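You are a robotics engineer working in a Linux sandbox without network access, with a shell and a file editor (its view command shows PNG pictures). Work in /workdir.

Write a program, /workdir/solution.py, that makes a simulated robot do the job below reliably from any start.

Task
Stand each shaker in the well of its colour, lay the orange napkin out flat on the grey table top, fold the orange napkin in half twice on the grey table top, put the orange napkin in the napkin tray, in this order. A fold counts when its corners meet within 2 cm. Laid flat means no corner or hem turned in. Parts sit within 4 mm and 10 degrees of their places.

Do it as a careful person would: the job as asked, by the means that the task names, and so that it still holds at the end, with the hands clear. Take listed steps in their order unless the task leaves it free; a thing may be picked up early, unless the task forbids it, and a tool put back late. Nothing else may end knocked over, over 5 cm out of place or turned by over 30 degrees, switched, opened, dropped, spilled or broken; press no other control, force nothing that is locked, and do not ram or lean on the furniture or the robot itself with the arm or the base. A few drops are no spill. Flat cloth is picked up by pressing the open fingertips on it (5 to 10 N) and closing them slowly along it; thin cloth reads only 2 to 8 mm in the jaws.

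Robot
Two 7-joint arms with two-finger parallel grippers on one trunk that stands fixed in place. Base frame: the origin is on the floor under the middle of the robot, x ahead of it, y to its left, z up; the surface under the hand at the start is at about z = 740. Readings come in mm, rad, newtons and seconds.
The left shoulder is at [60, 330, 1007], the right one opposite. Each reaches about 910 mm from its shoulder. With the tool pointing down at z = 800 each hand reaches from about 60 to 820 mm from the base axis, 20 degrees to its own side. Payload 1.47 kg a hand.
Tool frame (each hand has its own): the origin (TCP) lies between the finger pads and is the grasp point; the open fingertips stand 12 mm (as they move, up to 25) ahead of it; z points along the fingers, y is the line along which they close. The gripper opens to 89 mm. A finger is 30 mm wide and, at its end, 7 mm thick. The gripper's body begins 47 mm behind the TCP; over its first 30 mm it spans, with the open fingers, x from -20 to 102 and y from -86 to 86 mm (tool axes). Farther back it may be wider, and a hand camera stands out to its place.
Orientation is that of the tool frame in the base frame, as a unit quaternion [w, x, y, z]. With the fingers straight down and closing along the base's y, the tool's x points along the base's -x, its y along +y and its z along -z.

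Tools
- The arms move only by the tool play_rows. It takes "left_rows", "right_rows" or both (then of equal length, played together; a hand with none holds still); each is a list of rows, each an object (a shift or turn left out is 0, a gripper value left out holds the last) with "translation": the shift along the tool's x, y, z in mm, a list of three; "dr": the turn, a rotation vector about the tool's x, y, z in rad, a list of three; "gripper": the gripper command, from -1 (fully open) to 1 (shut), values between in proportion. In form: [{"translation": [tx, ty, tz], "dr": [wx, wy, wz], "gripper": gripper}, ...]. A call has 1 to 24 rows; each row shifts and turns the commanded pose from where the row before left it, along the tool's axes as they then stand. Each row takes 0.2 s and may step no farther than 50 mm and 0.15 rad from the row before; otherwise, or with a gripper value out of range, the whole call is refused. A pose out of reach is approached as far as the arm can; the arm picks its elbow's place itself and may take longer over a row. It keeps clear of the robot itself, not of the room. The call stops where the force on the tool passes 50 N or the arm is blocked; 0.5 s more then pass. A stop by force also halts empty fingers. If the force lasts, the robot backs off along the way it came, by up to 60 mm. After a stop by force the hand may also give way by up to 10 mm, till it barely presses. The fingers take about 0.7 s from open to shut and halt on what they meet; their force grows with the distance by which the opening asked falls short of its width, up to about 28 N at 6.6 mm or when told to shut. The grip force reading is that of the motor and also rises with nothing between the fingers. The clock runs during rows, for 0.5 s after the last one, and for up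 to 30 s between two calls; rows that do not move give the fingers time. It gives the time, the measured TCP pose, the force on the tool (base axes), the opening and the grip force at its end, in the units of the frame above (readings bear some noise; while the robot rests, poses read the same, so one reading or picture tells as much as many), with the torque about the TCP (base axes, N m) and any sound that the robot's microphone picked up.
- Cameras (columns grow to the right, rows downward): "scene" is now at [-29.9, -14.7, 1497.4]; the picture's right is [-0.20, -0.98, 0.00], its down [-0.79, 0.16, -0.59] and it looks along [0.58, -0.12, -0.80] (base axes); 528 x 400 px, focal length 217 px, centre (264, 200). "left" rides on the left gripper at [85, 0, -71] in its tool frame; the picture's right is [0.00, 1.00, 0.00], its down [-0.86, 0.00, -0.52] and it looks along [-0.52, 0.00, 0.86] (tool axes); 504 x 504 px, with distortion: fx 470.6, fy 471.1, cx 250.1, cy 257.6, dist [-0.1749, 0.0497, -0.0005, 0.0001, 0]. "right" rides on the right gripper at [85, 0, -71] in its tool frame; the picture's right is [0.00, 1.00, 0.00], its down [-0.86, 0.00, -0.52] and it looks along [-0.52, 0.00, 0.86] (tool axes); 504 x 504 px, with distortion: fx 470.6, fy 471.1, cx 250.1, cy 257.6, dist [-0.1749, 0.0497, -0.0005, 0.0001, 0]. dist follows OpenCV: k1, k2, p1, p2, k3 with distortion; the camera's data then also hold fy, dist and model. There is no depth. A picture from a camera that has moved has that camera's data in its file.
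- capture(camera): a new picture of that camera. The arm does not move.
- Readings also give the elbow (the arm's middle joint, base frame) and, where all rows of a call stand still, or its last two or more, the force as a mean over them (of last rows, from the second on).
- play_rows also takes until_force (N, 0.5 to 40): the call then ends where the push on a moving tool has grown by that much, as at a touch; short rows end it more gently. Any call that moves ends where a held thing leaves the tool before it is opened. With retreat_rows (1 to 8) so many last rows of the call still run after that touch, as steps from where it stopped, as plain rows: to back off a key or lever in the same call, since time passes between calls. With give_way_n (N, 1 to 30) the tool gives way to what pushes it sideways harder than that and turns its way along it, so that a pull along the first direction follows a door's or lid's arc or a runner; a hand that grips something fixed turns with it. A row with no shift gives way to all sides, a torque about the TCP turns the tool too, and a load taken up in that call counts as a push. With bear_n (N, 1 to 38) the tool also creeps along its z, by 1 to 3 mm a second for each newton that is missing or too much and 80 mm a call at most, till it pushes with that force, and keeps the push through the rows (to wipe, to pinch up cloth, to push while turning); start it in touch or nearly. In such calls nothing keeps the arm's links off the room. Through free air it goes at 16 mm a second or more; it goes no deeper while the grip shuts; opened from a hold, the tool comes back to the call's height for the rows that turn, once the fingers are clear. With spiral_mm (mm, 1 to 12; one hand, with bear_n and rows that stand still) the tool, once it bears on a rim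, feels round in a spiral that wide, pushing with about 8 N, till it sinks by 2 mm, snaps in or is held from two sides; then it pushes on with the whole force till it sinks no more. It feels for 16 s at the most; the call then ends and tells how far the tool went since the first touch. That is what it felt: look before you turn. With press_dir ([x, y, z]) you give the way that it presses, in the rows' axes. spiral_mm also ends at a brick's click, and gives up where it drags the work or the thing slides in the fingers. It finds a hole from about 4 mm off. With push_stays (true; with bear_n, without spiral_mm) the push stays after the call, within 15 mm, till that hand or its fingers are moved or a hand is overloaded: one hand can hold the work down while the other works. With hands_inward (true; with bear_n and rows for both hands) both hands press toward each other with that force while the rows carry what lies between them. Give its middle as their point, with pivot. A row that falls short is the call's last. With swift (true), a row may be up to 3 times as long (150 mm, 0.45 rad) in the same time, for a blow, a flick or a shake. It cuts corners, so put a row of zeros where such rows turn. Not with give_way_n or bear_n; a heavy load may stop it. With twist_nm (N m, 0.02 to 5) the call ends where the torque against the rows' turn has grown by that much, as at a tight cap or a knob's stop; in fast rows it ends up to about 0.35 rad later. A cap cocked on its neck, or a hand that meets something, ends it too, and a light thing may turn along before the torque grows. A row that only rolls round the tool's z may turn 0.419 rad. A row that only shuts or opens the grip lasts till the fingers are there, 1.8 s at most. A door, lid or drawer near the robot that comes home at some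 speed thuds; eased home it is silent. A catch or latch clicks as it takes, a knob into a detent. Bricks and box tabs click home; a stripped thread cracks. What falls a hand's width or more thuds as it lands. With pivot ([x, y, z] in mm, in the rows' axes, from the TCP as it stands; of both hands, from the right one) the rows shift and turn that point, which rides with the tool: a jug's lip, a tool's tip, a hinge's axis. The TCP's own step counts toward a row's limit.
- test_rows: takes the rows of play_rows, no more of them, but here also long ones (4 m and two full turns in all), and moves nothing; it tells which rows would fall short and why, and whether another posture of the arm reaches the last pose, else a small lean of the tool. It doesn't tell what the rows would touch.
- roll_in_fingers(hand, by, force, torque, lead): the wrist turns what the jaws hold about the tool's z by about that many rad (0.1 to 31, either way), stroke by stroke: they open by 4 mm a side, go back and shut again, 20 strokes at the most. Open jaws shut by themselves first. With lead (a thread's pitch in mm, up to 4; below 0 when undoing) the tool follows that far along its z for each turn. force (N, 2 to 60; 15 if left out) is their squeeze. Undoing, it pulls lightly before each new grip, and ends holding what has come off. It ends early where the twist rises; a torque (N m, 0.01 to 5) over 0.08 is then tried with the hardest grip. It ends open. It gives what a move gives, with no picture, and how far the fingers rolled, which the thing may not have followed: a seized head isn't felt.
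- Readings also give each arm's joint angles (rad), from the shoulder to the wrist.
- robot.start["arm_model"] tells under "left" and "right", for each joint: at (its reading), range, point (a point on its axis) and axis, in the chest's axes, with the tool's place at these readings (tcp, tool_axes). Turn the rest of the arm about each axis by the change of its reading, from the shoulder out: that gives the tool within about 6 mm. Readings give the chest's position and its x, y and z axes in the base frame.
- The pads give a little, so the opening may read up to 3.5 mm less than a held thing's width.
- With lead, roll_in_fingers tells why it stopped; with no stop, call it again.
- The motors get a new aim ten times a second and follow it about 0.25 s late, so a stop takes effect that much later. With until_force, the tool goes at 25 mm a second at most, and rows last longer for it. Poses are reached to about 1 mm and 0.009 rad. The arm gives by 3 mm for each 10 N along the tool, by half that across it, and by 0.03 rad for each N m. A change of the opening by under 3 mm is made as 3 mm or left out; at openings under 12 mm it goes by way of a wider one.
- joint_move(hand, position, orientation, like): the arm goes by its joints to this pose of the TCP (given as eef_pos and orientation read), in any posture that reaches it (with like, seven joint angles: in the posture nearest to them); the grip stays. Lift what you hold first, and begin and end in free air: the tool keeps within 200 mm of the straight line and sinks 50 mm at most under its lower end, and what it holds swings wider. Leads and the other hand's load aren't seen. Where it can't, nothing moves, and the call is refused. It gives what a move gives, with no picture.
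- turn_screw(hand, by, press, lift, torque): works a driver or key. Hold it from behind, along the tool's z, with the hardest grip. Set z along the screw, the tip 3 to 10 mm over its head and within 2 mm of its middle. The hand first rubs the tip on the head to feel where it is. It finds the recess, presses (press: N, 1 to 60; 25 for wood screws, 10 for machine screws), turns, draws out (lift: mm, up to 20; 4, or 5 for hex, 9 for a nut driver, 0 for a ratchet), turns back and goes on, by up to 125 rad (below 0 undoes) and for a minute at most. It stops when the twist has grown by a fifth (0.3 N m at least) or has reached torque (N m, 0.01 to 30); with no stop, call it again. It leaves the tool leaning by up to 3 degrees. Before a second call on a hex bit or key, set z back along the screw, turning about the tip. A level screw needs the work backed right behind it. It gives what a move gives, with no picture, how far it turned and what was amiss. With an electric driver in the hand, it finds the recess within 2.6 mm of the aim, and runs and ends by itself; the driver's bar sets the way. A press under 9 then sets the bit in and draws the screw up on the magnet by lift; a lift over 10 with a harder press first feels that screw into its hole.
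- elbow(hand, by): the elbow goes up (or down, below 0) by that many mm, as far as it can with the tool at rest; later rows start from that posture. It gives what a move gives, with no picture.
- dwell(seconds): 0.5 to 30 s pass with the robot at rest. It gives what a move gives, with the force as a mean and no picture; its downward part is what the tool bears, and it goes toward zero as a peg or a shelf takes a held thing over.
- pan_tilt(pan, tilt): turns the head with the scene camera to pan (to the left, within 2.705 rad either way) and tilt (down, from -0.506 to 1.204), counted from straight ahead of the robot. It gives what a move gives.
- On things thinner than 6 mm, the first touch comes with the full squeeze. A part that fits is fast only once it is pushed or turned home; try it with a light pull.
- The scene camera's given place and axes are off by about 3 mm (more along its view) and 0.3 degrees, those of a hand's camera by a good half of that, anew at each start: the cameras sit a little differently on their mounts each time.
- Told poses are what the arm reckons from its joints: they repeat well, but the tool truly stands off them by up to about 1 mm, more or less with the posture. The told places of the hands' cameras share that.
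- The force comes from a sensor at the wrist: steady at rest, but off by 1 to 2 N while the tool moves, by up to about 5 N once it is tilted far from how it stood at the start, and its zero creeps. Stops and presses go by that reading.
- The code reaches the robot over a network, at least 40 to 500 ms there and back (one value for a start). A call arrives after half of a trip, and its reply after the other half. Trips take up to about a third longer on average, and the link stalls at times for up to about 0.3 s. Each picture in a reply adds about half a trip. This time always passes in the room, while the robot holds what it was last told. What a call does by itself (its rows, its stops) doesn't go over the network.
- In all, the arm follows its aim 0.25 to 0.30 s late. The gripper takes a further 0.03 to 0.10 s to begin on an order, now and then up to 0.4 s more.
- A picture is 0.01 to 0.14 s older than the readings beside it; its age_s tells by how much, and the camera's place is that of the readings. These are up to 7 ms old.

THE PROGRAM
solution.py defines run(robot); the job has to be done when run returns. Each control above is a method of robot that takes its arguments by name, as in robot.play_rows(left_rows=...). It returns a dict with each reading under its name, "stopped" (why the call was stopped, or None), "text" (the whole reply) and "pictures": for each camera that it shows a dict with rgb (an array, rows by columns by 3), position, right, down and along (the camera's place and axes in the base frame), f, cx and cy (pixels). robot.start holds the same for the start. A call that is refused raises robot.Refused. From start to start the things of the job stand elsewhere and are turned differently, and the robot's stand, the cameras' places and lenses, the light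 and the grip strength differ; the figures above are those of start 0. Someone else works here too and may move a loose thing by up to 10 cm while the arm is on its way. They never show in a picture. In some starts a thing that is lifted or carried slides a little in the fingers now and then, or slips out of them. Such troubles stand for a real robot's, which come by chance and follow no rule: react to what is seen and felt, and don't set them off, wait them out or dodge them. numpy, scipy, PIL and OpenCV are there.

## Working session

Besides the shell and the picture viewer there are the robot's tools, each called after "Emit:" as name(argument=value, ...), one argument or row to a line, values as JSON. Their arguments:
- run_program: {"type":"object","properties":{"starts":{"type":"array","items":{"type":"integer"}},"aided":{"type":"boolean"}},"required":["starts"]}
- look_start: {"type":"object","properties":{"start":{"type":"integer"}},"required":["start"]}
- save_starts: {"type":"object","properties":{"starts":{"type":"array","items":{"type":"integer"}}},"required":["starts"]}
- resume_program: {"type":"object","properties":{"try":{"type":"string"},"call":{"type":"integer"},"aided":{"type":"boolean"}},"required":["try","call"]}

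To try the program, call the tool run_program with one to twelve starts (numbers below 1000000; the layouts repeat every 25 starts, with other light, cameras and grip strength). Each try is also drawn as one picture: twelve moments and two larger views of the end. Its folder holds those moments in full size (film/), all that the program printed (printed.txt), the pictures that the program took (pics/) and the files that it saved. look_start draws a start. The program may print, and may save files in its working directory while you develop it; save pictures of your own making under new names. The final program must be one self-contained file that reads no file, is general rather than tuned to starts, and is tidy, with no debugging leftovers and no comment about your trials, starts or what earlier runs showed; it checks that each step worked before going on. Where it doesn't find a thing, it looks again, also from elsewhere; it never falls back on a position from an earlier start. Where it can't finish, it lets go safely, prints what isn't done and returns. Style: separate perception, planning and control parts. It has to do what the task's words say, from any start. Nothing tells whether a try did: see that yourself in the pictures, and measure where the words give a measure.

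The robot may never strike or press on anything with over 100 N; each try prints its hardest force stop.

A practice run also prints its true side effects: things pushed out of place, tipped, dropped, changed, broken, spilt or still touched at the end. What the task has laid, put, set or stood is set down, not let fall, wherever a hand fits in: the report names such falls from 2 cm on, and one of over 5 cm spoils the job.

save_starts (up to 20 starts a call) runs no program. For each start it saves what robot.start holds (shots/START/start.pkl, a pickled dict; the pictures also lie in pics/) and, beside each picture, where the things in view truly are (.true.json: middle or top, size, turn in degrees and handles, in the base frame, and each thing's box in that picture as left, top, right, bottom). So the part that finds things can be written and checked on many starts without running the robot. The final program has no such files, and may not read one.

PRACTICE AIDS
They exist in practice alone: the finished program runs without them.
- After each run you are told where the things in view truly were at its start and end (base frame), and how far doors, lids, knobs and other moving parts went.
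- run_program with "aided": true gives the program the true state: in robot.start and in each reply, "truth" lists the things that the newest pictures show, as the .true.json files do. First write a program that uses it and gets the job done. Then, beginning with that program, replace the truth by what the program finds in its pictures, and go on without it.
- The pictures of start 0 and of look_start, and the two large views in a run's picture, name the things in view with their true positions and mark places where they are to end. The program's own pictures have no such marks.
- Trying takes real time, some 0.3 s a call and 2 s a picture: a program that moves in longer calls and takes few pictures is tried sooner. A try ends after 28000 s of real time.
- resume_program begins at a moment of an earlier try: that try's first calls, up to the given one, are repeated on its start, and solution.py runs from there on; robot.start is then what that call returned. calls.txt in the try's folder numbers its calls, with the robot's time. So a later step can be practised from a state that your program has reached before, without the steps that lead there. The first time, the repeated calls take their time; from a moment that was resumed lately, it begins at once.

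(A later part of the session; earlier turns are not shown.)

```bash
cd /workdir; ls; wc -l src/*.py solution.py; grep -n WELL_RADIUS src/*.py; awk 'length>130{print FILENAME": "FNR": "length}' src/*.py
```

```text
__pycache__
build.sh
camlib.py
colours.pkl
curl.py
e1.py
ed.py
exp
heaps.py
last.sh
lay.py
lg.sh
lg2.sh
lg3.sh
lo.py
m0.png
m1.png
m2.png
mkset.py
mont.py
offl.py
pics
r.png
runs
shots
show.py
sidev.sh
solution.py
src
src_bak1
src_bak10
src_bak11
src_bak12
src_bak13
src_bak2
src_bak3
src_bak4
src_bak5
src_bak6
src_bak7
src_bak8
src_bak9
start0
surv.py
t1.py
t10.py
t11.py
t12.py
t13.py
t2.py
t20.py
t21.py
t22.py
t3.py
t30.py
t31.py
t32.py
t33.py
t4.py
t40.py
t41.py
t42.py
t43.py
t44.py
t45.py
t46.py
t47.py
t48.py
t49.py
t5.py
t50.py
t51.py
t52.py
t6.py
t60.py
t61.py
t62.py
t63.py
t64.py
t7.py
t70.py
t71.py
t72.py
t8.py
t9.py
views.py
   224 src/a_head.py
   383 src/b_percep.py
   223 src/c_napkin.py
   312 src/d_plan.py
   447 src/e_clothplan.py
   222 src/f_control.py
   241 src/g_shakers.py
   389 src/h_cloth.py
    35 src/i_run.py
   112 src/lib0.py
  2476 solution.py
  5064 total
src/a_head.py:29:WELL_PITCH, WELL_RADIUS, RING_RADIUS = 56.0, 19.0, 25.3
src/b_percep.py: 244: 140
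src/b_percep.py: 291: 133
src/c_napkin.py: 67: 131
src/c_napkin.py: 82: 131
src/c_napkin.py: 98: 140
src/c_napkin.py: 125: 140
src/e_clothplan.py: 3: 131
src/e_clothplan.py: 18: 132
src/e_clothplan.py: 141: 141
src/e_clothplan.py: 142: 139
src/e_clothplan.py: 143: 158
src/e_clothplan.py: 147: 140
src/e_clothplan.py: 252: 131
src/e_clothplan.py: 314: 139
src/e_clothplan.py: 370: 143
src/e_clothplan.py: 382: 132
src/h_cloth.py: 89: 134
src/h_cloth.py: 124: 140
src/h_cloth.py: 193: 135
src/h_cloth.py: 210: 144
src/h_cloth.py: 221: 131
src/h_cloth.py: 232: 131
src/h_cloth.py: 278: 139
src/h_cloth.py: 286: 132
```

```bash
cd /workdir; cat build.sh; cat src/a_head.py src/b_percep.py
```

```text
#!/bin/bash
cd /workdir; cat src/[a-y]_*.py "$@" > solution.py; python3 -m py_compile solution.py; date
"""Stand the shakers in their wells, spread the napkin, fold it twice and lay it in the tray.

Lengths are in mm, angles in rad, forces in N; places are in the base frame unless named otherwise.
The file has five parts: geometry, perception, planning, control and the job's steps.
"""
import copy
import math
from contextlib import suppress
from dataclasses import dataclass, field, replace
from functools import lru_cache
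from itertools import permutations, product, zip_longest

import cv2
import numpy as np
from scipy import ndimage
from scipy.optimize import linear_sum_assignment
from scipy.spatial import KDTree
from scipy.spatial.transform import Rotation

HANDS = ("left", "right")
TABLE_Z, TABLE_DEPTH = 740.0, 718.0

COLOURS = ("red", "yellow", "green", "black", "blue")   # the wells' order along the stand
SHAKER_RADIUS, SHAKER_HEIGHT = 18.0, 64.0
CAP_HOLE_CIRCLE = 8.0                                   # radius on which six of a cap's seven holes lie
FILLING_SIZE, FILLING_OFFSET = (50.0, 34.0), 5.0        # the filling's middle lies this far toward the foot
STAND_SIZE = (288.0, 60.0)
STAND_TOP = TABLE_Z + 22.0
WELL_PITCH, WELL_RADIUS, RING_RADIUS = 56.0, 19.0, 25.3
WELL_FLOOR = TABLE_Z + 8.0
TRAY_SIZE, TRAY_WALL = (196.0, 196.0), 8.0
TRAY_RIM, TRAY_FLOOR = TABLE_Z + 24.0, TABLE_Z + 5.0
NAPKIN_SIDE = 273.0

FULL_GAP = 89.0
CAMERA_IN_TOOL = np.array([85.0, 0.0, -71.0])
CAMERA_PITCH = 0.546                                    # at this tilt of the tool its camera looks straight down
UP = np.array([0.0, 0.0, 1.0])


class Trouble(Exception):
    """A step did not work out as planned."""


# ======================================================================================================
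# Geometry
# ======================================================================================================

def norm(v):
    return float(np.linalg.norm(v))


def unit(v):
    v = np.asarray(v, float)
    return v / (np.linalg.norm(v) + 1e-12)


def heading(angle):
    return np.array([math.cos(angle), math.sin(angle)])


def azimuth(v):
    return math.atan2(v[1], v[0])


def left_of(v):
    return np.array([-v[1], v[0]])


def wrap(angle, period=2 * math.pi):
    return (angle + period / 2) % period - period / 2


def at_height(xy, z):
    """Points of the plan, given a height."""
    xy = np.asarray(xy, float)[..., :2]
    return np.concatenate([xy, np.full(xy.shape[:-1] + (1,), float(z))], axis=-1)


def turn_matrix(vector):
    return Rotation.from_rotvec(vector).as_matrix()


def turn_vector(matrix):
    return Rotation.from_matrix(matrix).as_rotvec()


def tool_frame(yaw, tilt=0.0):
    """Tool axes with the fingers down and the camera's side toward yaw; tilt swings the tips toward yaw."""
    out = at_height(heading(yaw), 0.0)
    z = out * math.sin(tilt) - UP * math.cos(tilt)
    x = out * math.cos(tilt) + UP * math.sin(tilt)
    return np.column_stack([x, np.cross(z, x), z])


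def leaned(frame, toward, angle):
    """The frame with the tool's back end leaned toward a direction of the plan."""
    return turn_matrix(angle * at_height(left_of(unit(toward)), 0.0)) @ frame


def closing_yaw(direction, near):
    """Of the two yaws at which the fingers close along this direction, the one nearest to a given yaw."""
    return near + wrap(azimuth(direction) + math.pi / 2 - near, math.pi)


def fingertip_pose(xy, height, frame):
    """The tool pose that has the shut fingers' tips at this height over the table."""
    return at_height(xy, TABLE_Z + height) - tip_length(0.0) * frame[:, 2], frame


def camera_pose(place, yaw=0.0, tilt=CAMERA_PITCH):
    """The tool pose that brings the hand's camera to this place."""
    frame = tool_frame(yaw, tilt)
    return np.asarray(place, float) - frame @ CAMERA_IN_TOOL, frame


def tip_length(gap):
    """How far the fingertips stand ahead of the TCP; the fingers swing on links."""
    return math.sqrt(61.6 ** 2 - (gap / 2 - 6.0) ** 2) - 36.1


def gripper_boxes(gap):
    """The gripper as boxes (low corner, high corner) in the tool frame; the fingers' boxes come first."""
    tip, inner = tip_length(gap), gap / 2
    elbow_y, elbow_z = np.interp(gap, [0, 44, 89], [54, 73, 87]), np.interp(gap, [0, 44, 89], [-35, -46, -64])
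    half = [((-16, inner, tip - 9), (16, inner + 7.5, tip)),
            ((-16, inner, tip - 40), (16, inner + 14.5, tip - 8)),
            ((-16, inner + 1, -50), (16, inner + 17, tip - 40)),
            ((-16, max(inner - 10, 0), -50), (16, inner + 1, tip - 50))]
    for share in (0.33, 0.66, 1.0):
        y = inner + 17 + share * (elbow_y - inner - 17)
        z = tip - 44 + (share - 0.33) * (elbow_z - tip + 44)
        half.append(((-9, y - 16, z - 22), (9, y, z)))
    boxes = []
    for low, high in half:
        boxes += [(low, high), ((low[0], -high[1], low[2]), (high[0], -low[1], high[2]))]
    boxes += [((-26, -53, -100), (26, 53, -47)), ((-38, -50, -250), (38, 50, -100)),
              ((-58, -16, -121), (-30, 16, -79)), ((72, -14, -101), (109, 14, -64))]
    return [(np.array(low, float), np.array(high, float)) for low, high in boxes]


@dataclass
class Slab:
    """An upright box on the table, such as the stand or the tray."""
    centre: np.ndarray
    yaw: float
    size: tuple
    top: float

    def point(self, along, across=0.0):
        axis = heading(self.yaw)
        return self.centre + along * axis + across * left_of(axis)

    def outline(self):
        """Points all round its edge."""
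        shares = np.linspace(-0.5, 0.5, 17)
        return np.array([self.point(*np.multiply(pair, self.size)) for share in shares for end in (-0.5, 0.5)
                         for pair in ((share, end), (end, share))])

    def moved(self, shift, turn):
        return replace(self, centre=self.centre + shift, yaw=self.yaw + turn)

    def distance(self, xy):
        """Signed distance in the plan from the outline."""
        axis = heading(self.yaw)
        offset = np.asarray(xy)[..., :2] - self.centre
        over = np.abs(np.stack([offset @ axis, offset @ left_of(axis)], -1)) - np.array(self.size) / 2
        return np.linalg.norm(np.maximum(over, 0), axis=-1) + np.minimum(over.max(-1), 0)


@dataclass
class Quad:
    """A four-sided outline in the plan; its corners run anticlockwise, side k from corner k to corner k + 1."""
    corners: np.ndarray

    @property
    def centre(self):
        return self.corners.mean(0)

    @property
    def sides(self):
        return np.roll(self.corners, -1, 0) - self.corners

    @property
    def lengths(self):
        return np.linalg.norm(self.sides, axis=1)

    def facing(self, direction):
        """The same outline, numbered so that side 0 is the one that faces this direction."""
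        first = np.argmax([-left_of(unit(side)) @ direction for side in self.sides])
        return Quad(np.roll(self.corners, -first, 0))

    def diagonal(self, k):
        """The direction in which corner k points."""
        return unit(self.corners[k] - self.corners[k - 2])


def well_of(stand, colour):
    return stand.point((COLOURS.index(colour) - 2) * WELL_PITCH)


class Grid:
    """A raster over the plan; rows run along x and columns along y."""

    def __init__(self, low, high, step):
        self.low, self.step = np.array(low, float), float(step)
        axes = [np.arange(a, b + step / 2, step) for a, b in zip(low, high)]
        self.xy = np.stack(np.meshgrid(*axes, indexing="ij"), -1)
        self.shape = self.xy.shape[:2]

    @classmethod
    def around(cls, centre, half, step):
        return cls(np.asarray(centre)[:2] - half, np.asarray(centre)[:2] + half, step)

    def place(self, cells):
        return self.low + np.asarray(cells, float) * self.step

    def read(self, layer, xy, order=1):
        """The layer's values at points of the plan; zero outside the raster."""
        cells = (np.asarray(xy, float)[..., :2] - self.low) / self.step
        values = ndimage.map_coordinates(layer.astype(np.float32), cells.reshape(-1, 2).T, order=order)
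        return values.reshape(cells.shape[:-1])


# ======================================================================================================
# Perception
# ======================================================================================================

SURVEY_GRID = Grid((130, -700), (1120, 560), 2.0)
HUE_BANDS = {"red": (-20, 10), "yellow": (40, 62), "green": (80, 150), "blue": (198, 240)}
PAINT = {"red": (0.62, 0.20, 0.17), "yellow": (0.76, 0.62, 0.20), "green": (0.27, 0.45, 0.23),
         "black": (0.20, 0.20, 0.20), "blue": (0.21, 0.36, 0.58), "wood": (0.62, 0.43, 0.25)}
FILLING_TINTS = {"red": (0.39, -0.16, -0.23), "yellow": (0.27, 0.10, -0.37), "green": (-0.05, 0.15, -0.10),
                 "black": (0.02, 0.0, -0.02), "blue": (-0.18, -0.02, 0.20)}     # logarithms of the colours, less their mean


class Picture:
    """A camera's picture with its geometry; a hand's own fingers are masked."""

    def __init__(self, data, tool=None, gap=FULL_GAP):
        self.rgb = np.asarray(data["rgb"], np.float32) / 255.0
        self.place = np.array(data["position"], float)
        self.axes = np.array([data["right"], data["down"], data["along"]], float)
        self.focal = np.array([data["f"], data.get("fy", data["f"])], float)
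        self.centre = np.array([data["cx"], data["cy"]], float)
        self.lens = np.array(data.get("dist", np.zeros(5)), float)
        self.clear = np.ones(self.rgb.shape[:2], np.uint8)
        if tool is not None:
            self._mask_fingers(*tool, gap)

    def _mask_fingers(self, position, frame, gap):
        for low, high in gripper_boxes(gap)[:6]:
            corners = np.array(np.meshgrid(*zip(low - 1.0, high + 1.0))).reshape(3, -1).T
            pixels = self.project(position + corners @ frame.T)
            cv2.fillConvexPoly(self.clear, cv2.convexHull(pixels.astype(np.int32)), 0)

    def project(self, points):
        local = (np.asarray(points, float) - self.place) @ self.axes.T
        x, y = np.moveaxis(np.clip(local[..., :2] / np.maximum(local[..., 2:], 1.0), -3, 3), -1, 0)
        k1, k2, p1, p2, k3 = self.lens
        r2 = x * x + y * y
        gain = 1 + r2 * (k1 + r2 * (k2 + r2 * k3))
        bent = np.stack([x * gain + 2 * p1 * x * y + p2 * (r2 + 2 * x * x),
                         y * gain + p1 * (r2 + 2 * y * y) + 2 * p2 * x * y], -1)
        return bent * self.focal + self.centre

    def sample(self, points):
        """The colours at an array of points (rows by columns by 3), and where they are in view."""
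        pixels = self.project(points).astype(np.float32)
        colours = cv2.remap(self.rgb, pixels, None, cv2.INTER_LINEAR, borderMode=cv2.BORDER_REPLICATE)
        return colours, cv2.remap(self.clear, pixels, None, cv2.INTER_NEAREST) > 0

    def top_view(self, grid, z):
        return self.sample(at_height(grid.xy, z))

    def slide(self, point, z):
        """The point at height z on the same line of sight."""
        ray = np.asarray(point) - self.place
        return self.place + ray * ((z - self.place[2]) / ray[..., 2:])

    def seen_from(self, origin, axes):
        """The same picture, with its geometry given in another frame; axes holds that frame's axes as rows."""
        other = copy.copy(self)
        other.place, other.axes = axes @ (self.place - origin), self.axes @ axes.T
        return other

    def table_tint(self):
        """The colour that the grey table shows in this picture, with brightness 1."""
        colours, seen = self.top_view(Grid((340, -380), (900, 340), 8.0), TABLE_Z)
        colours = colours[seen]
        _, saturation, value = hsv(colours)
        tint = np.median(colours[(saturation < 0.33) & (value > 0.2) & (value < 0.97)], axis=0)
        return tint / tint.mean()


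def hsv(colours):
    """Hue (degrees, -60 to 300), saturation and value."""
    colours = np.asarray(colours, np.float32)
    converted = cv2.cvtColor(colours.reshape(-1, 1, 3), cv2.COLOR_RGB2HSV).reshape(colours.shape)
    return (converted[..., 0] + 60) % 360 - 60, converted[..., 1], converted[..., 2]


def paint_mask(colours, name):
    hue, saturation, value = hsv(colours)
    low, high = HUE_BANDS[name]
    return (hue > low) & (hue < high) & (saturation > 0.3) & (value > 0.08)


def wood_mask(colours):
    hue, saturation, _ = hsv(colours)
    return (hue > 24) & (hue < 42) & (saturation > 0.25)


def orange_mask(colours):
    """Where a top view shows the napkin's colour; wood in its shadow is a few degrees of hue away, glare shifts it."""
    hue, saturation, value = hsv(colours)
    vivid = (hue > 6) & (saturation > 0.42) & (value > 0.06)
    body = ndimage.binary_erosion(vivid & (hue < 25), iterations=6)
    return vivid & (hue < np.where(value > 0.92, 32.0, np.median(hue[body]) + 3.6 if body.any() else 25.0))


def mosaic(pictures, grid, z):
    """A top view from several pictures; each cell comes from the camera most nearly above it."""
    colours = np.zeros(grid.shape + (3,), np.float32)
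    best = np.full(grid.shape, np.inf)
    for picture in pictures:
        view, seen = picture.top_view(grid, z)
        slant = np.linalg.norm(grid.xy - picture.place[:2], axis=-1) / (picture.place[2] - z)
        better = seen & (slant < best)
        colours[better], best[better] = view[better], slant[better]
    return colours, np.isfinite(best)


def peak_offset(score, row, column):
    """The offset of a peak from its cell, by a parabola along each axis."""
    if not (0 < row < score.shape[0] - 1 and 0 < column < score.shape[1] - 1):
        return np.zeros(2)
    before = np.array([score[row - 1, column], score[row, column - 1]])
    after = np.array([score[row + 1, column], score[row, column + 1]])
    return 0.5 * (after - before) / np.maximum(2 * score[row, column] - before - after, 1e-6)


# ---- shakers -----------------------------------------------------------------------------------------

def cap_holes(turn):
    return np.array([np.zeros(2)] + [CAP_HOLE_CIRCLE * heading(turn + k * math.pi / 3) for k in range(6)])


def find_caps(picture, grid, z, threshold=0.6):
    """Upright caps at about height z, known by their seven holes: a list of (score, centre, turn)."""
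    colours, seen = picture.top_view(grid, z)
    blur = max(0.9, 1.1 * (picture.place[2] - z) / picture.focal[0])
    grey = np.log(colours.mean(-1) + 0.05)
    grey -= cv2.GaussianBlur(grey, (0, 0), 3.0 / grid.step)
    half = int(round(9.8 / grid.step))
    patch = Grid.around((0, 0), half * grid.step, grid.step).xy
    turns = np.arange(8) * math.pi / 24
    scores = []
    for turn in turns:
        spots = np.exp(-((patch[:, :, None] - cap_holes(turn)) ** 2).sum(-1) / (2 * blur ** 2)).sum(-1)
        scores.append(np.pad(cv2.matchTemplate(grey, -spots.astype(np.float32), cv2.TM_CCOEFF_NORMED), half))
    score = np.max(scores, axis=0) * (ndimage.distance_transform_edt(seen) * grid.step > CAP_HOLE_CIRCLE + 1)
    peaks = (score > threshold) & (score == ndimage.maximum_filter(score, int(24 / grid.step)))
    return sorted(((float(score[r, c]), grid.place((r, c) + peak_offset(score, r, c)),
                    turns[np.argmax([s[r, c] for s in scores])]) for r, c in np.argwhere(peaks)),
                  key=lambda cap: -cap[0])


def measure_cap(picture, near, within):
    """A cap's centre in space from a close picture; its range follows from the size of the hole pattern."""
    caps = find_caps(picture, Grid.around(near, within + 12, 0.5), near[2], 0.45)
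    if not caps:
        return None
    _, centre, turn = caps[0]
    holes = []
    for hole in centre + cap_holes(turn):
        for _ in range(3):
            patch = Grid.around(hole, 2.6, 0.2)
            grey = picture.top_view(patch, near[2])[0].mean(-1)
            weight = np.maximum(0.75 * np.percentile(grey, 70) + 0.25 * grey.min() - grey, 0) + 1e-9
            hole = (patch.xy * weight[..., None]).sum((0, 1)) / weight.sum()
        holes.append(hole)
    centre = np.mean(holes, axis=0)
    size = np.linalg.norm(holes[1:] - centre, axis=1).mean() / CAP_HOLE_CIRCLE
    return picture.place + (at_height(centre, near[2]) - picture.place) / size


def body_colours(picture, cap, others):
    """The mean colour of the side that an upright shaker turns to the camera, and the weight of that view."""
    toward = picture.place - cap
    slant = norm(toward[:2]) / norm(toward)
    rim = np.array([cap[:2] + SHAKER_RADIUS * heading(azimuth(toward) + a) for a in np.linspace(-0.5, 0.5, 5)])
    points = np.array([at_height(rim, cap[2] - depth) for depth in np.linspace(21, 41, 6)])
    colours, seen = picture.sample(points)
    for other in others:
        for z in np.linspace(cap[2] - 41, other[2], 6):
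            crossing = picture.slide(points, z)[..., :2]
            seen &= (np.linalg.norm(crossing - other[:2], axis=-1) > SHAKER_RADIUS + 3) | (points[..., 2] > z)
    if seen.mean() < 0.3 or slant < 0.25:
        return np.ones(3), 0.0
    return np.median(colours[seen], axis=0), seen.mean() * slant ** 2


def colour_costs(views):
    """How badly the weighted colours in which a shaker shows fit each name of COLOURS; its glass may wash them out."""
    tint = sum(weight * np.log(colour + 1e-3) for colour, weight in views) / (sum(weight for _, weight in views) + 1e-3)
    tint, typical = tint - tint.mean(), np.array([FILLING_TINTS[name] for name in COLOURS])
    strengths = np.clip(typical @ tint / (typical ** 2).sum(1), 0.5, 3.0)
    return np.linalg.norm(tint - strengths[:, None] * typical, axis=1)


def name_shakers(pictures, caps, known, stand):
    """Give the caps their colours' names; known tells where each colour has last stood."""
    costs = np.zeros((len(caps), len(COLOURS)))
    for index, cap in enumerate(caps):
        costs[index] = colour_costs([body_colours(picture, cap, caps[:index] + caps[index + 1:]) for picture in pictures])
        costs[index] -= [name in known and norm(known[name][:2] - cap[:2]) < 12.0 for name in COLOURS]
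        costs[index] -= [0.2 * (norm(well_of(stand, name) - cap[:2]) < 12.0) for name in COLOURS]
    return {COLOURS[k]: caps[i] for i, k in zip(*linear_sum_assignment(costs))}


def standing_caps(pictures, table, stand):
    """The caps of all upright shakers in these pictures, each from the view most nearly above it."""
    found = []
    for picture in pictures:
        for _, xy, _ in find_caps(picture, Grid.around(picture.place, 290, 0.8), TABLE_Z + SHAKER_HEIGHT, 0.65):
            cap = at_height(xy, TABLE_Z + SHAKER_HEIGHT)
            if stand.distance(cap) < 0:
                cap = picture.slide(cap, WELL_FLOOR + SHAKER_HEIGHT)
            if table.margin(cap) > 0:
                found.append((norm(cap[:2] - picture.place[:2]), cap))
    caps = []
    for _, cap in sorted(found, key=lambda entry: entry[0]):
        if all(norm(cap[:2] - other[:2]) > 25 for other in caps):
            caps.append(cap)
    return caps


def filling_likeness(colours, colour):
    """How much each cell of a top view, at 1.5 mm a cell, looks like this shaker's filling; highlights are bridged."""
    if colour == "black":
        _, saturation, value = hsv(colours)
        around = cv2.resize(ndimage.percentile_filter(value[::8, ::8], 65, 9), value.shape[::-1])
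        likeness = np.clip((0.7 - value / (around + 1e-3)) / 0.2, 0, 1) * (saturation < 0.3)
    else:
        likeness = paint_mask(colours, colour)
    return ndimage.grey_closing(likeness.astype(np.float32), 7)


def toward_cap(picture, filling):
    """A lying shaker, as a Slab that points to its cap: the end of the filling beyond which the picture is the more varied."""
    patch = Grid((28, -15), (39, 15), 1.0).xy
    ends = [replace(filling, yaw=filling.yaw + flip) for flip in (0.0, math.pi)]
    views = [picture.sample(at_height(end.point(patch[..., :1], patch[..., 1:]), end.top - SHAKER_RADIUS))[0] for end in ends]
    end = ends[np.argmax([np.log(view.mean(-1) + 0.05).std(axis=1).mean() for view in views])]
    return replace(end, centre=end.point(FILLING_OFFSET), size=(SHAKER_HEIGHT, 2 * SHAKER_RADIUS))


def find_lying(pictures, colour, table, stand):
    """A shaker that lies on its side, known by its filling, or None."""
    best_score, best = 0.4, None
    patch = Grid.around((0, 0), 45, 1.5).xy
    for picture in pictures:
        height = picture.place[2] - TABLE_Z
        grid = Grid.around(picture.place, 0.56 * height, 1.5)
        colours, seen = picture.top_view(grid, TABLE_Z + SHAKER_RADIUS)
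        on_stand = picture.slide(at_height(grid.xy, TABLE_Z + SHAKER_RADIUS), STAND_TOP)[..., :2]
        likeness = filling_likeness(colours, colour) * seen * (np.linalg.norm(on_stand - well_of(stand, colour), axis=-1) > RING_RADIUS + 2)
        weight = ndimage.minimum_filter(seen, 45, mode="constant") * (table.margin(grid.xy) > 10)
        weight = weight * (1 - 0.4 * np.linalg.norm(grid.xy - picture.place[:2], axis=-1) / height)
        for yaw in np.radians(np.arange(0, 180, 4)):
            depth = Slab(np.zeros(2), yaw, FILLING_SIZE, 0.0).distance(patch)
            inside, around = depth < -1.0, (depth > 1.0) & (depth < 8.0)
            score = weight * cv2.filter2D(likeness.astype(np.float32), -1, inside / inside.sum() - around / around.sum())
            if score.max() > best_score:
                best_score = score.max()
                centre = at_height(grid.place(np.unravel_index(score.argmax(), score.shape)), TABLE_Z + SHAKER_RADIUS)
                raised = picture.slide(centre, STAND_TOP + SHAKER_RADIUS)
                centre = raised if stand.distance(raised) < 0 else centre
                best = toward_cap(picture, Slab(centre[:2], float(yaw), FILLING_SIZE, centre[2] + SHAKER_RADIUS))
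    return best


def lying_cap(picture, shaker):
    """The centre of the cap's face, if the picture shows one at the end to which this lying shaker points."""
    axis = at_height(heading(shaker.yaw), 0.0)
    axes = np.array([UP, np.cross(axis, UP), axis])
    face = at_height(shaker.point(SHAKER_HEIGHT / 2), shaker.top - SHAKER_RADIUS)
    caps = find_caps(picture.seen_from(face, axes), Grid.around((0, 0), 28, 0.5), 0.0, 0.55)
    return picture.slide(face + caps[0][1] @ axes[:2], face[2])[:2] if caps else None


# ---- stand and tray ----------------------------------------------------------------------------------

def ring_fits(pictures):
    """For each colour, how well a ring of it on wood fits at each cell of the survey grid; shakers hide parts of the rings."""
    grid = SURVEY_GRID
    radius = np.linalg.norm(Grid.around((0, 0), 26, grid.step).xy, axis=-1)
    ring = (np.abs(radius - RING_RADIUS + 2.5) < 2.0).astype(np.float32)
    edges = {name: np.zeros(grid.shape, bool) for name in HUE_BANDS}
    for picture in pictures:
        colours, seen = picture.top_view(grid, STAND_TOP)
        by_wood = ndimage.binary_dilation(wood_mask(colours), iterations=3) & seen
        for name in edges:
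            edges[name] |= paint_mask(colours, name) & by_wood
    return {name: cv2.filter2D(edge.astype(np.float32), -1, ring / ring.sum()) for name, edge in edges.items()}


def find_stand(pictures):
    """The stand, known by its row of coloured rings, or None."""
    grid, fits = SURVEY_GRID, ring_fits(pictures)

    def scores(poses):
        axes = np.stack([np.cos(poses[:, 2]), np.sin(poses[:, 2])], -1)
        each = np.array([grid.read(fit, poses[:, :2] + axes * (COLOURS.index(name) - 2) * WELL_PITCH) for name, fit in fits.items()])
        return each.sum(0) - 0.5 * each.max(0)

    poses = np.array([(*(grid.place(cell) - heading(yaw) * (COLOURS.index(name) - 2) * WELL_PITCH), yaw)
                      for name in ("yellow", "green", "blue")
                      for cell in np.argwhere((fits[name] > 0.2) & (fits[name] == ndimage.maximum_filter(fits[name], 9)))[:40]
                      for yaw in np.radians(np.arange(0, 360, 1.5))]).reshape(-1, 3)
    if len(poses) == 0 or scores(poses).max() < 0.8:
        return None
    poses = poses[scores(poses).argmax()] + np.array(list(product(np.linspace(-1, 1, 15), repeat=3))) * (7.0, 7.0, 0.05)
    best = np.average(poses, axis=0, weights=np.exp(20.0 * scores(poses)))
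    return Slab(best[:2], float(best[2]), STAND_SIZE, STAND_TOP)


def measure_ring(picture, near, colour):
    """The centre of a well's ring from its outer edge, or None if too little of that is in view."""
    angles = np.linspace(0, 2 * math.pi, 90, endpoint=False)
    rays = np.stack([np.cos(angles), np.sin(angles)], -1)
    contrast = unit(np.subtract(PAINT["wood"], PAINT[colour]) - 0.5 * np.mean(np.subtract(PAINT["wood"], PAINT[colour])))
    centre = np.array(near[:2], float)
    for spread in (4.5, 2.5, 1.5):
        radii = RING_RADIUS + np.arange(-spread - 1, spread + 1.01, 0.25)
        colours, seen = picture.sample(at_height(centre + rays[:, None] * radii[:, None], STAND_TOP))
        slope = ndimage.gaussian_filter1d(colours @ contrast, 2.0, axis=1, order=1)[:, 4:-4]
        edge, strength = radii[4:-4][slope.argmax(1)], slope.max(1)
        usable = seen.all(1) & (strength > 0.3 * np.percentile(strength, 80))
        terms = np.column_stack([rays, np.ones(len(rays))])
        fit = np.zeros(3)
        for scale in (spread, spread / 2, spread / 4, 0.4):
            weight = usable / (1 + ((edge - RING_RADIUS - terms @ fit) / scale) ** 2)
            fit = np.linalg.lstsq(np.vstack([terms * weight[:, None], [0, 0, 3.0]]),
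                                  np.append((edge - RING_RADIUS) * weight, 0), rcond=None)[0]
        centre += fit[:2]
    agreeing = usable & (np.abs(edge - RING_RADIUS - terms @ fit) < 0.6)
    return centre if agreeing.mean() > 0.4 and abs(fit[2]) < 1.2 else None


def find_tray(pictures, table):
    """The tray, known as a wooden square with a rim that stands on the grey table and may hold the napkin; or None."""
    grid = SURVEY_GRID
    colours, seen = mosaic(pictures, grid, TRAY_RIM)
    wood = wood_mask(colours)
    for mask in (wood, wood | orange_mask(colours)):
        mask = ndimage.binary_opening(ndimage.binary_closing(mask) & seen & (table.margin(grid.xy) > 0), iterations=2)
        inner = cv2.distanceTransform(ndimage.binary_fill_holes(mask).astype(np.uint8), cv2.DIST_L2, 5) * grid.step
        labels, count = ndimage.label(inner > 0.3 * TRAY_SIZE[0])
        for label in range(1, count + 1):
            centre, size, degrees = cv2.minAreaRect(grid.xy[labels == label].astype(np.float32))
            tray = Slab(np.array(centre), wrap(math.radians(degrees), math.pi / 2), TRAY_SIZE, TRAY_RIM)
            rim = grid.read(wood, tray.centre + 0.94 * (tray.outline() - tray.centre))
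            if max(abs(side - 0.4 * TRAY_SIZE[0]) for side in size) < 22 and rim.mean() > 0.4:
                return tray
    return None


# ---- table -------------------------------------------------------------------------------------------

@dataclass
class Table:
    """The grey top, between its front edge and the wall."""
    inward: np.ndarray
    front: float

    def to_wall(self, xy):
        return self.front + TABLE_DEPTH - np.asarray(xy)[..., :2] @ self.inward

    def margin(self, xy):
        return np.minimum(self.to_wall(xy), TABLE_DEPTH - self.to_wall(xy))


def find_table(pictures):
    """The table by its front edge, the first long straight line toward the robot at which the grey ends; or None."""
    grid = SURVEY_GRID
    colours, seen = mosaic(pictures, grid, TABLE_Z)
    colours = cv2.GaussianBlur(colours, (0, 0), 0.8)
    _, saturation, value = hsv(colours)
    grey = seen & (saturation < 0.16) & (value > 0.5 * np.median(value[seen]))
    logs = np.log(colours + 0.02)
    change = np.roll(logs, 2, 0) - np.roll(logs, -2, 0)
    sharp = np.abs(change).max(-1) + 3 * np.ptp(change, axis=-1) > 0.2
    points = grid.xy[sharp & np.roll(grey, -5, 0) & np.roll(grey, -12, 0) & np.roll(seen, 3, 0)]
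    bins = np.arange(140.0, 400.0, 2.0)
    lines = []
    for skew in np.radians(np.arange(-12, 12.1, 0.5)):
        votes = ndimage.uniform_filter1d(np.histogram(points @ heading(skew), bins)[0].astype(float), 3)
        lines += [(votes[k], bins[k] + 1, skew) for k in np.flatnonzero(votes > 30)]
    if not lines:
        return None
    farthest = max(offset for votes, offset, _ in lines if votes > 0.6 * max(lines)[0])
    _, offset, skew = max(line for line in lines if line[1] > farthest - 10)
    return Table(heading(skew), offset)
```

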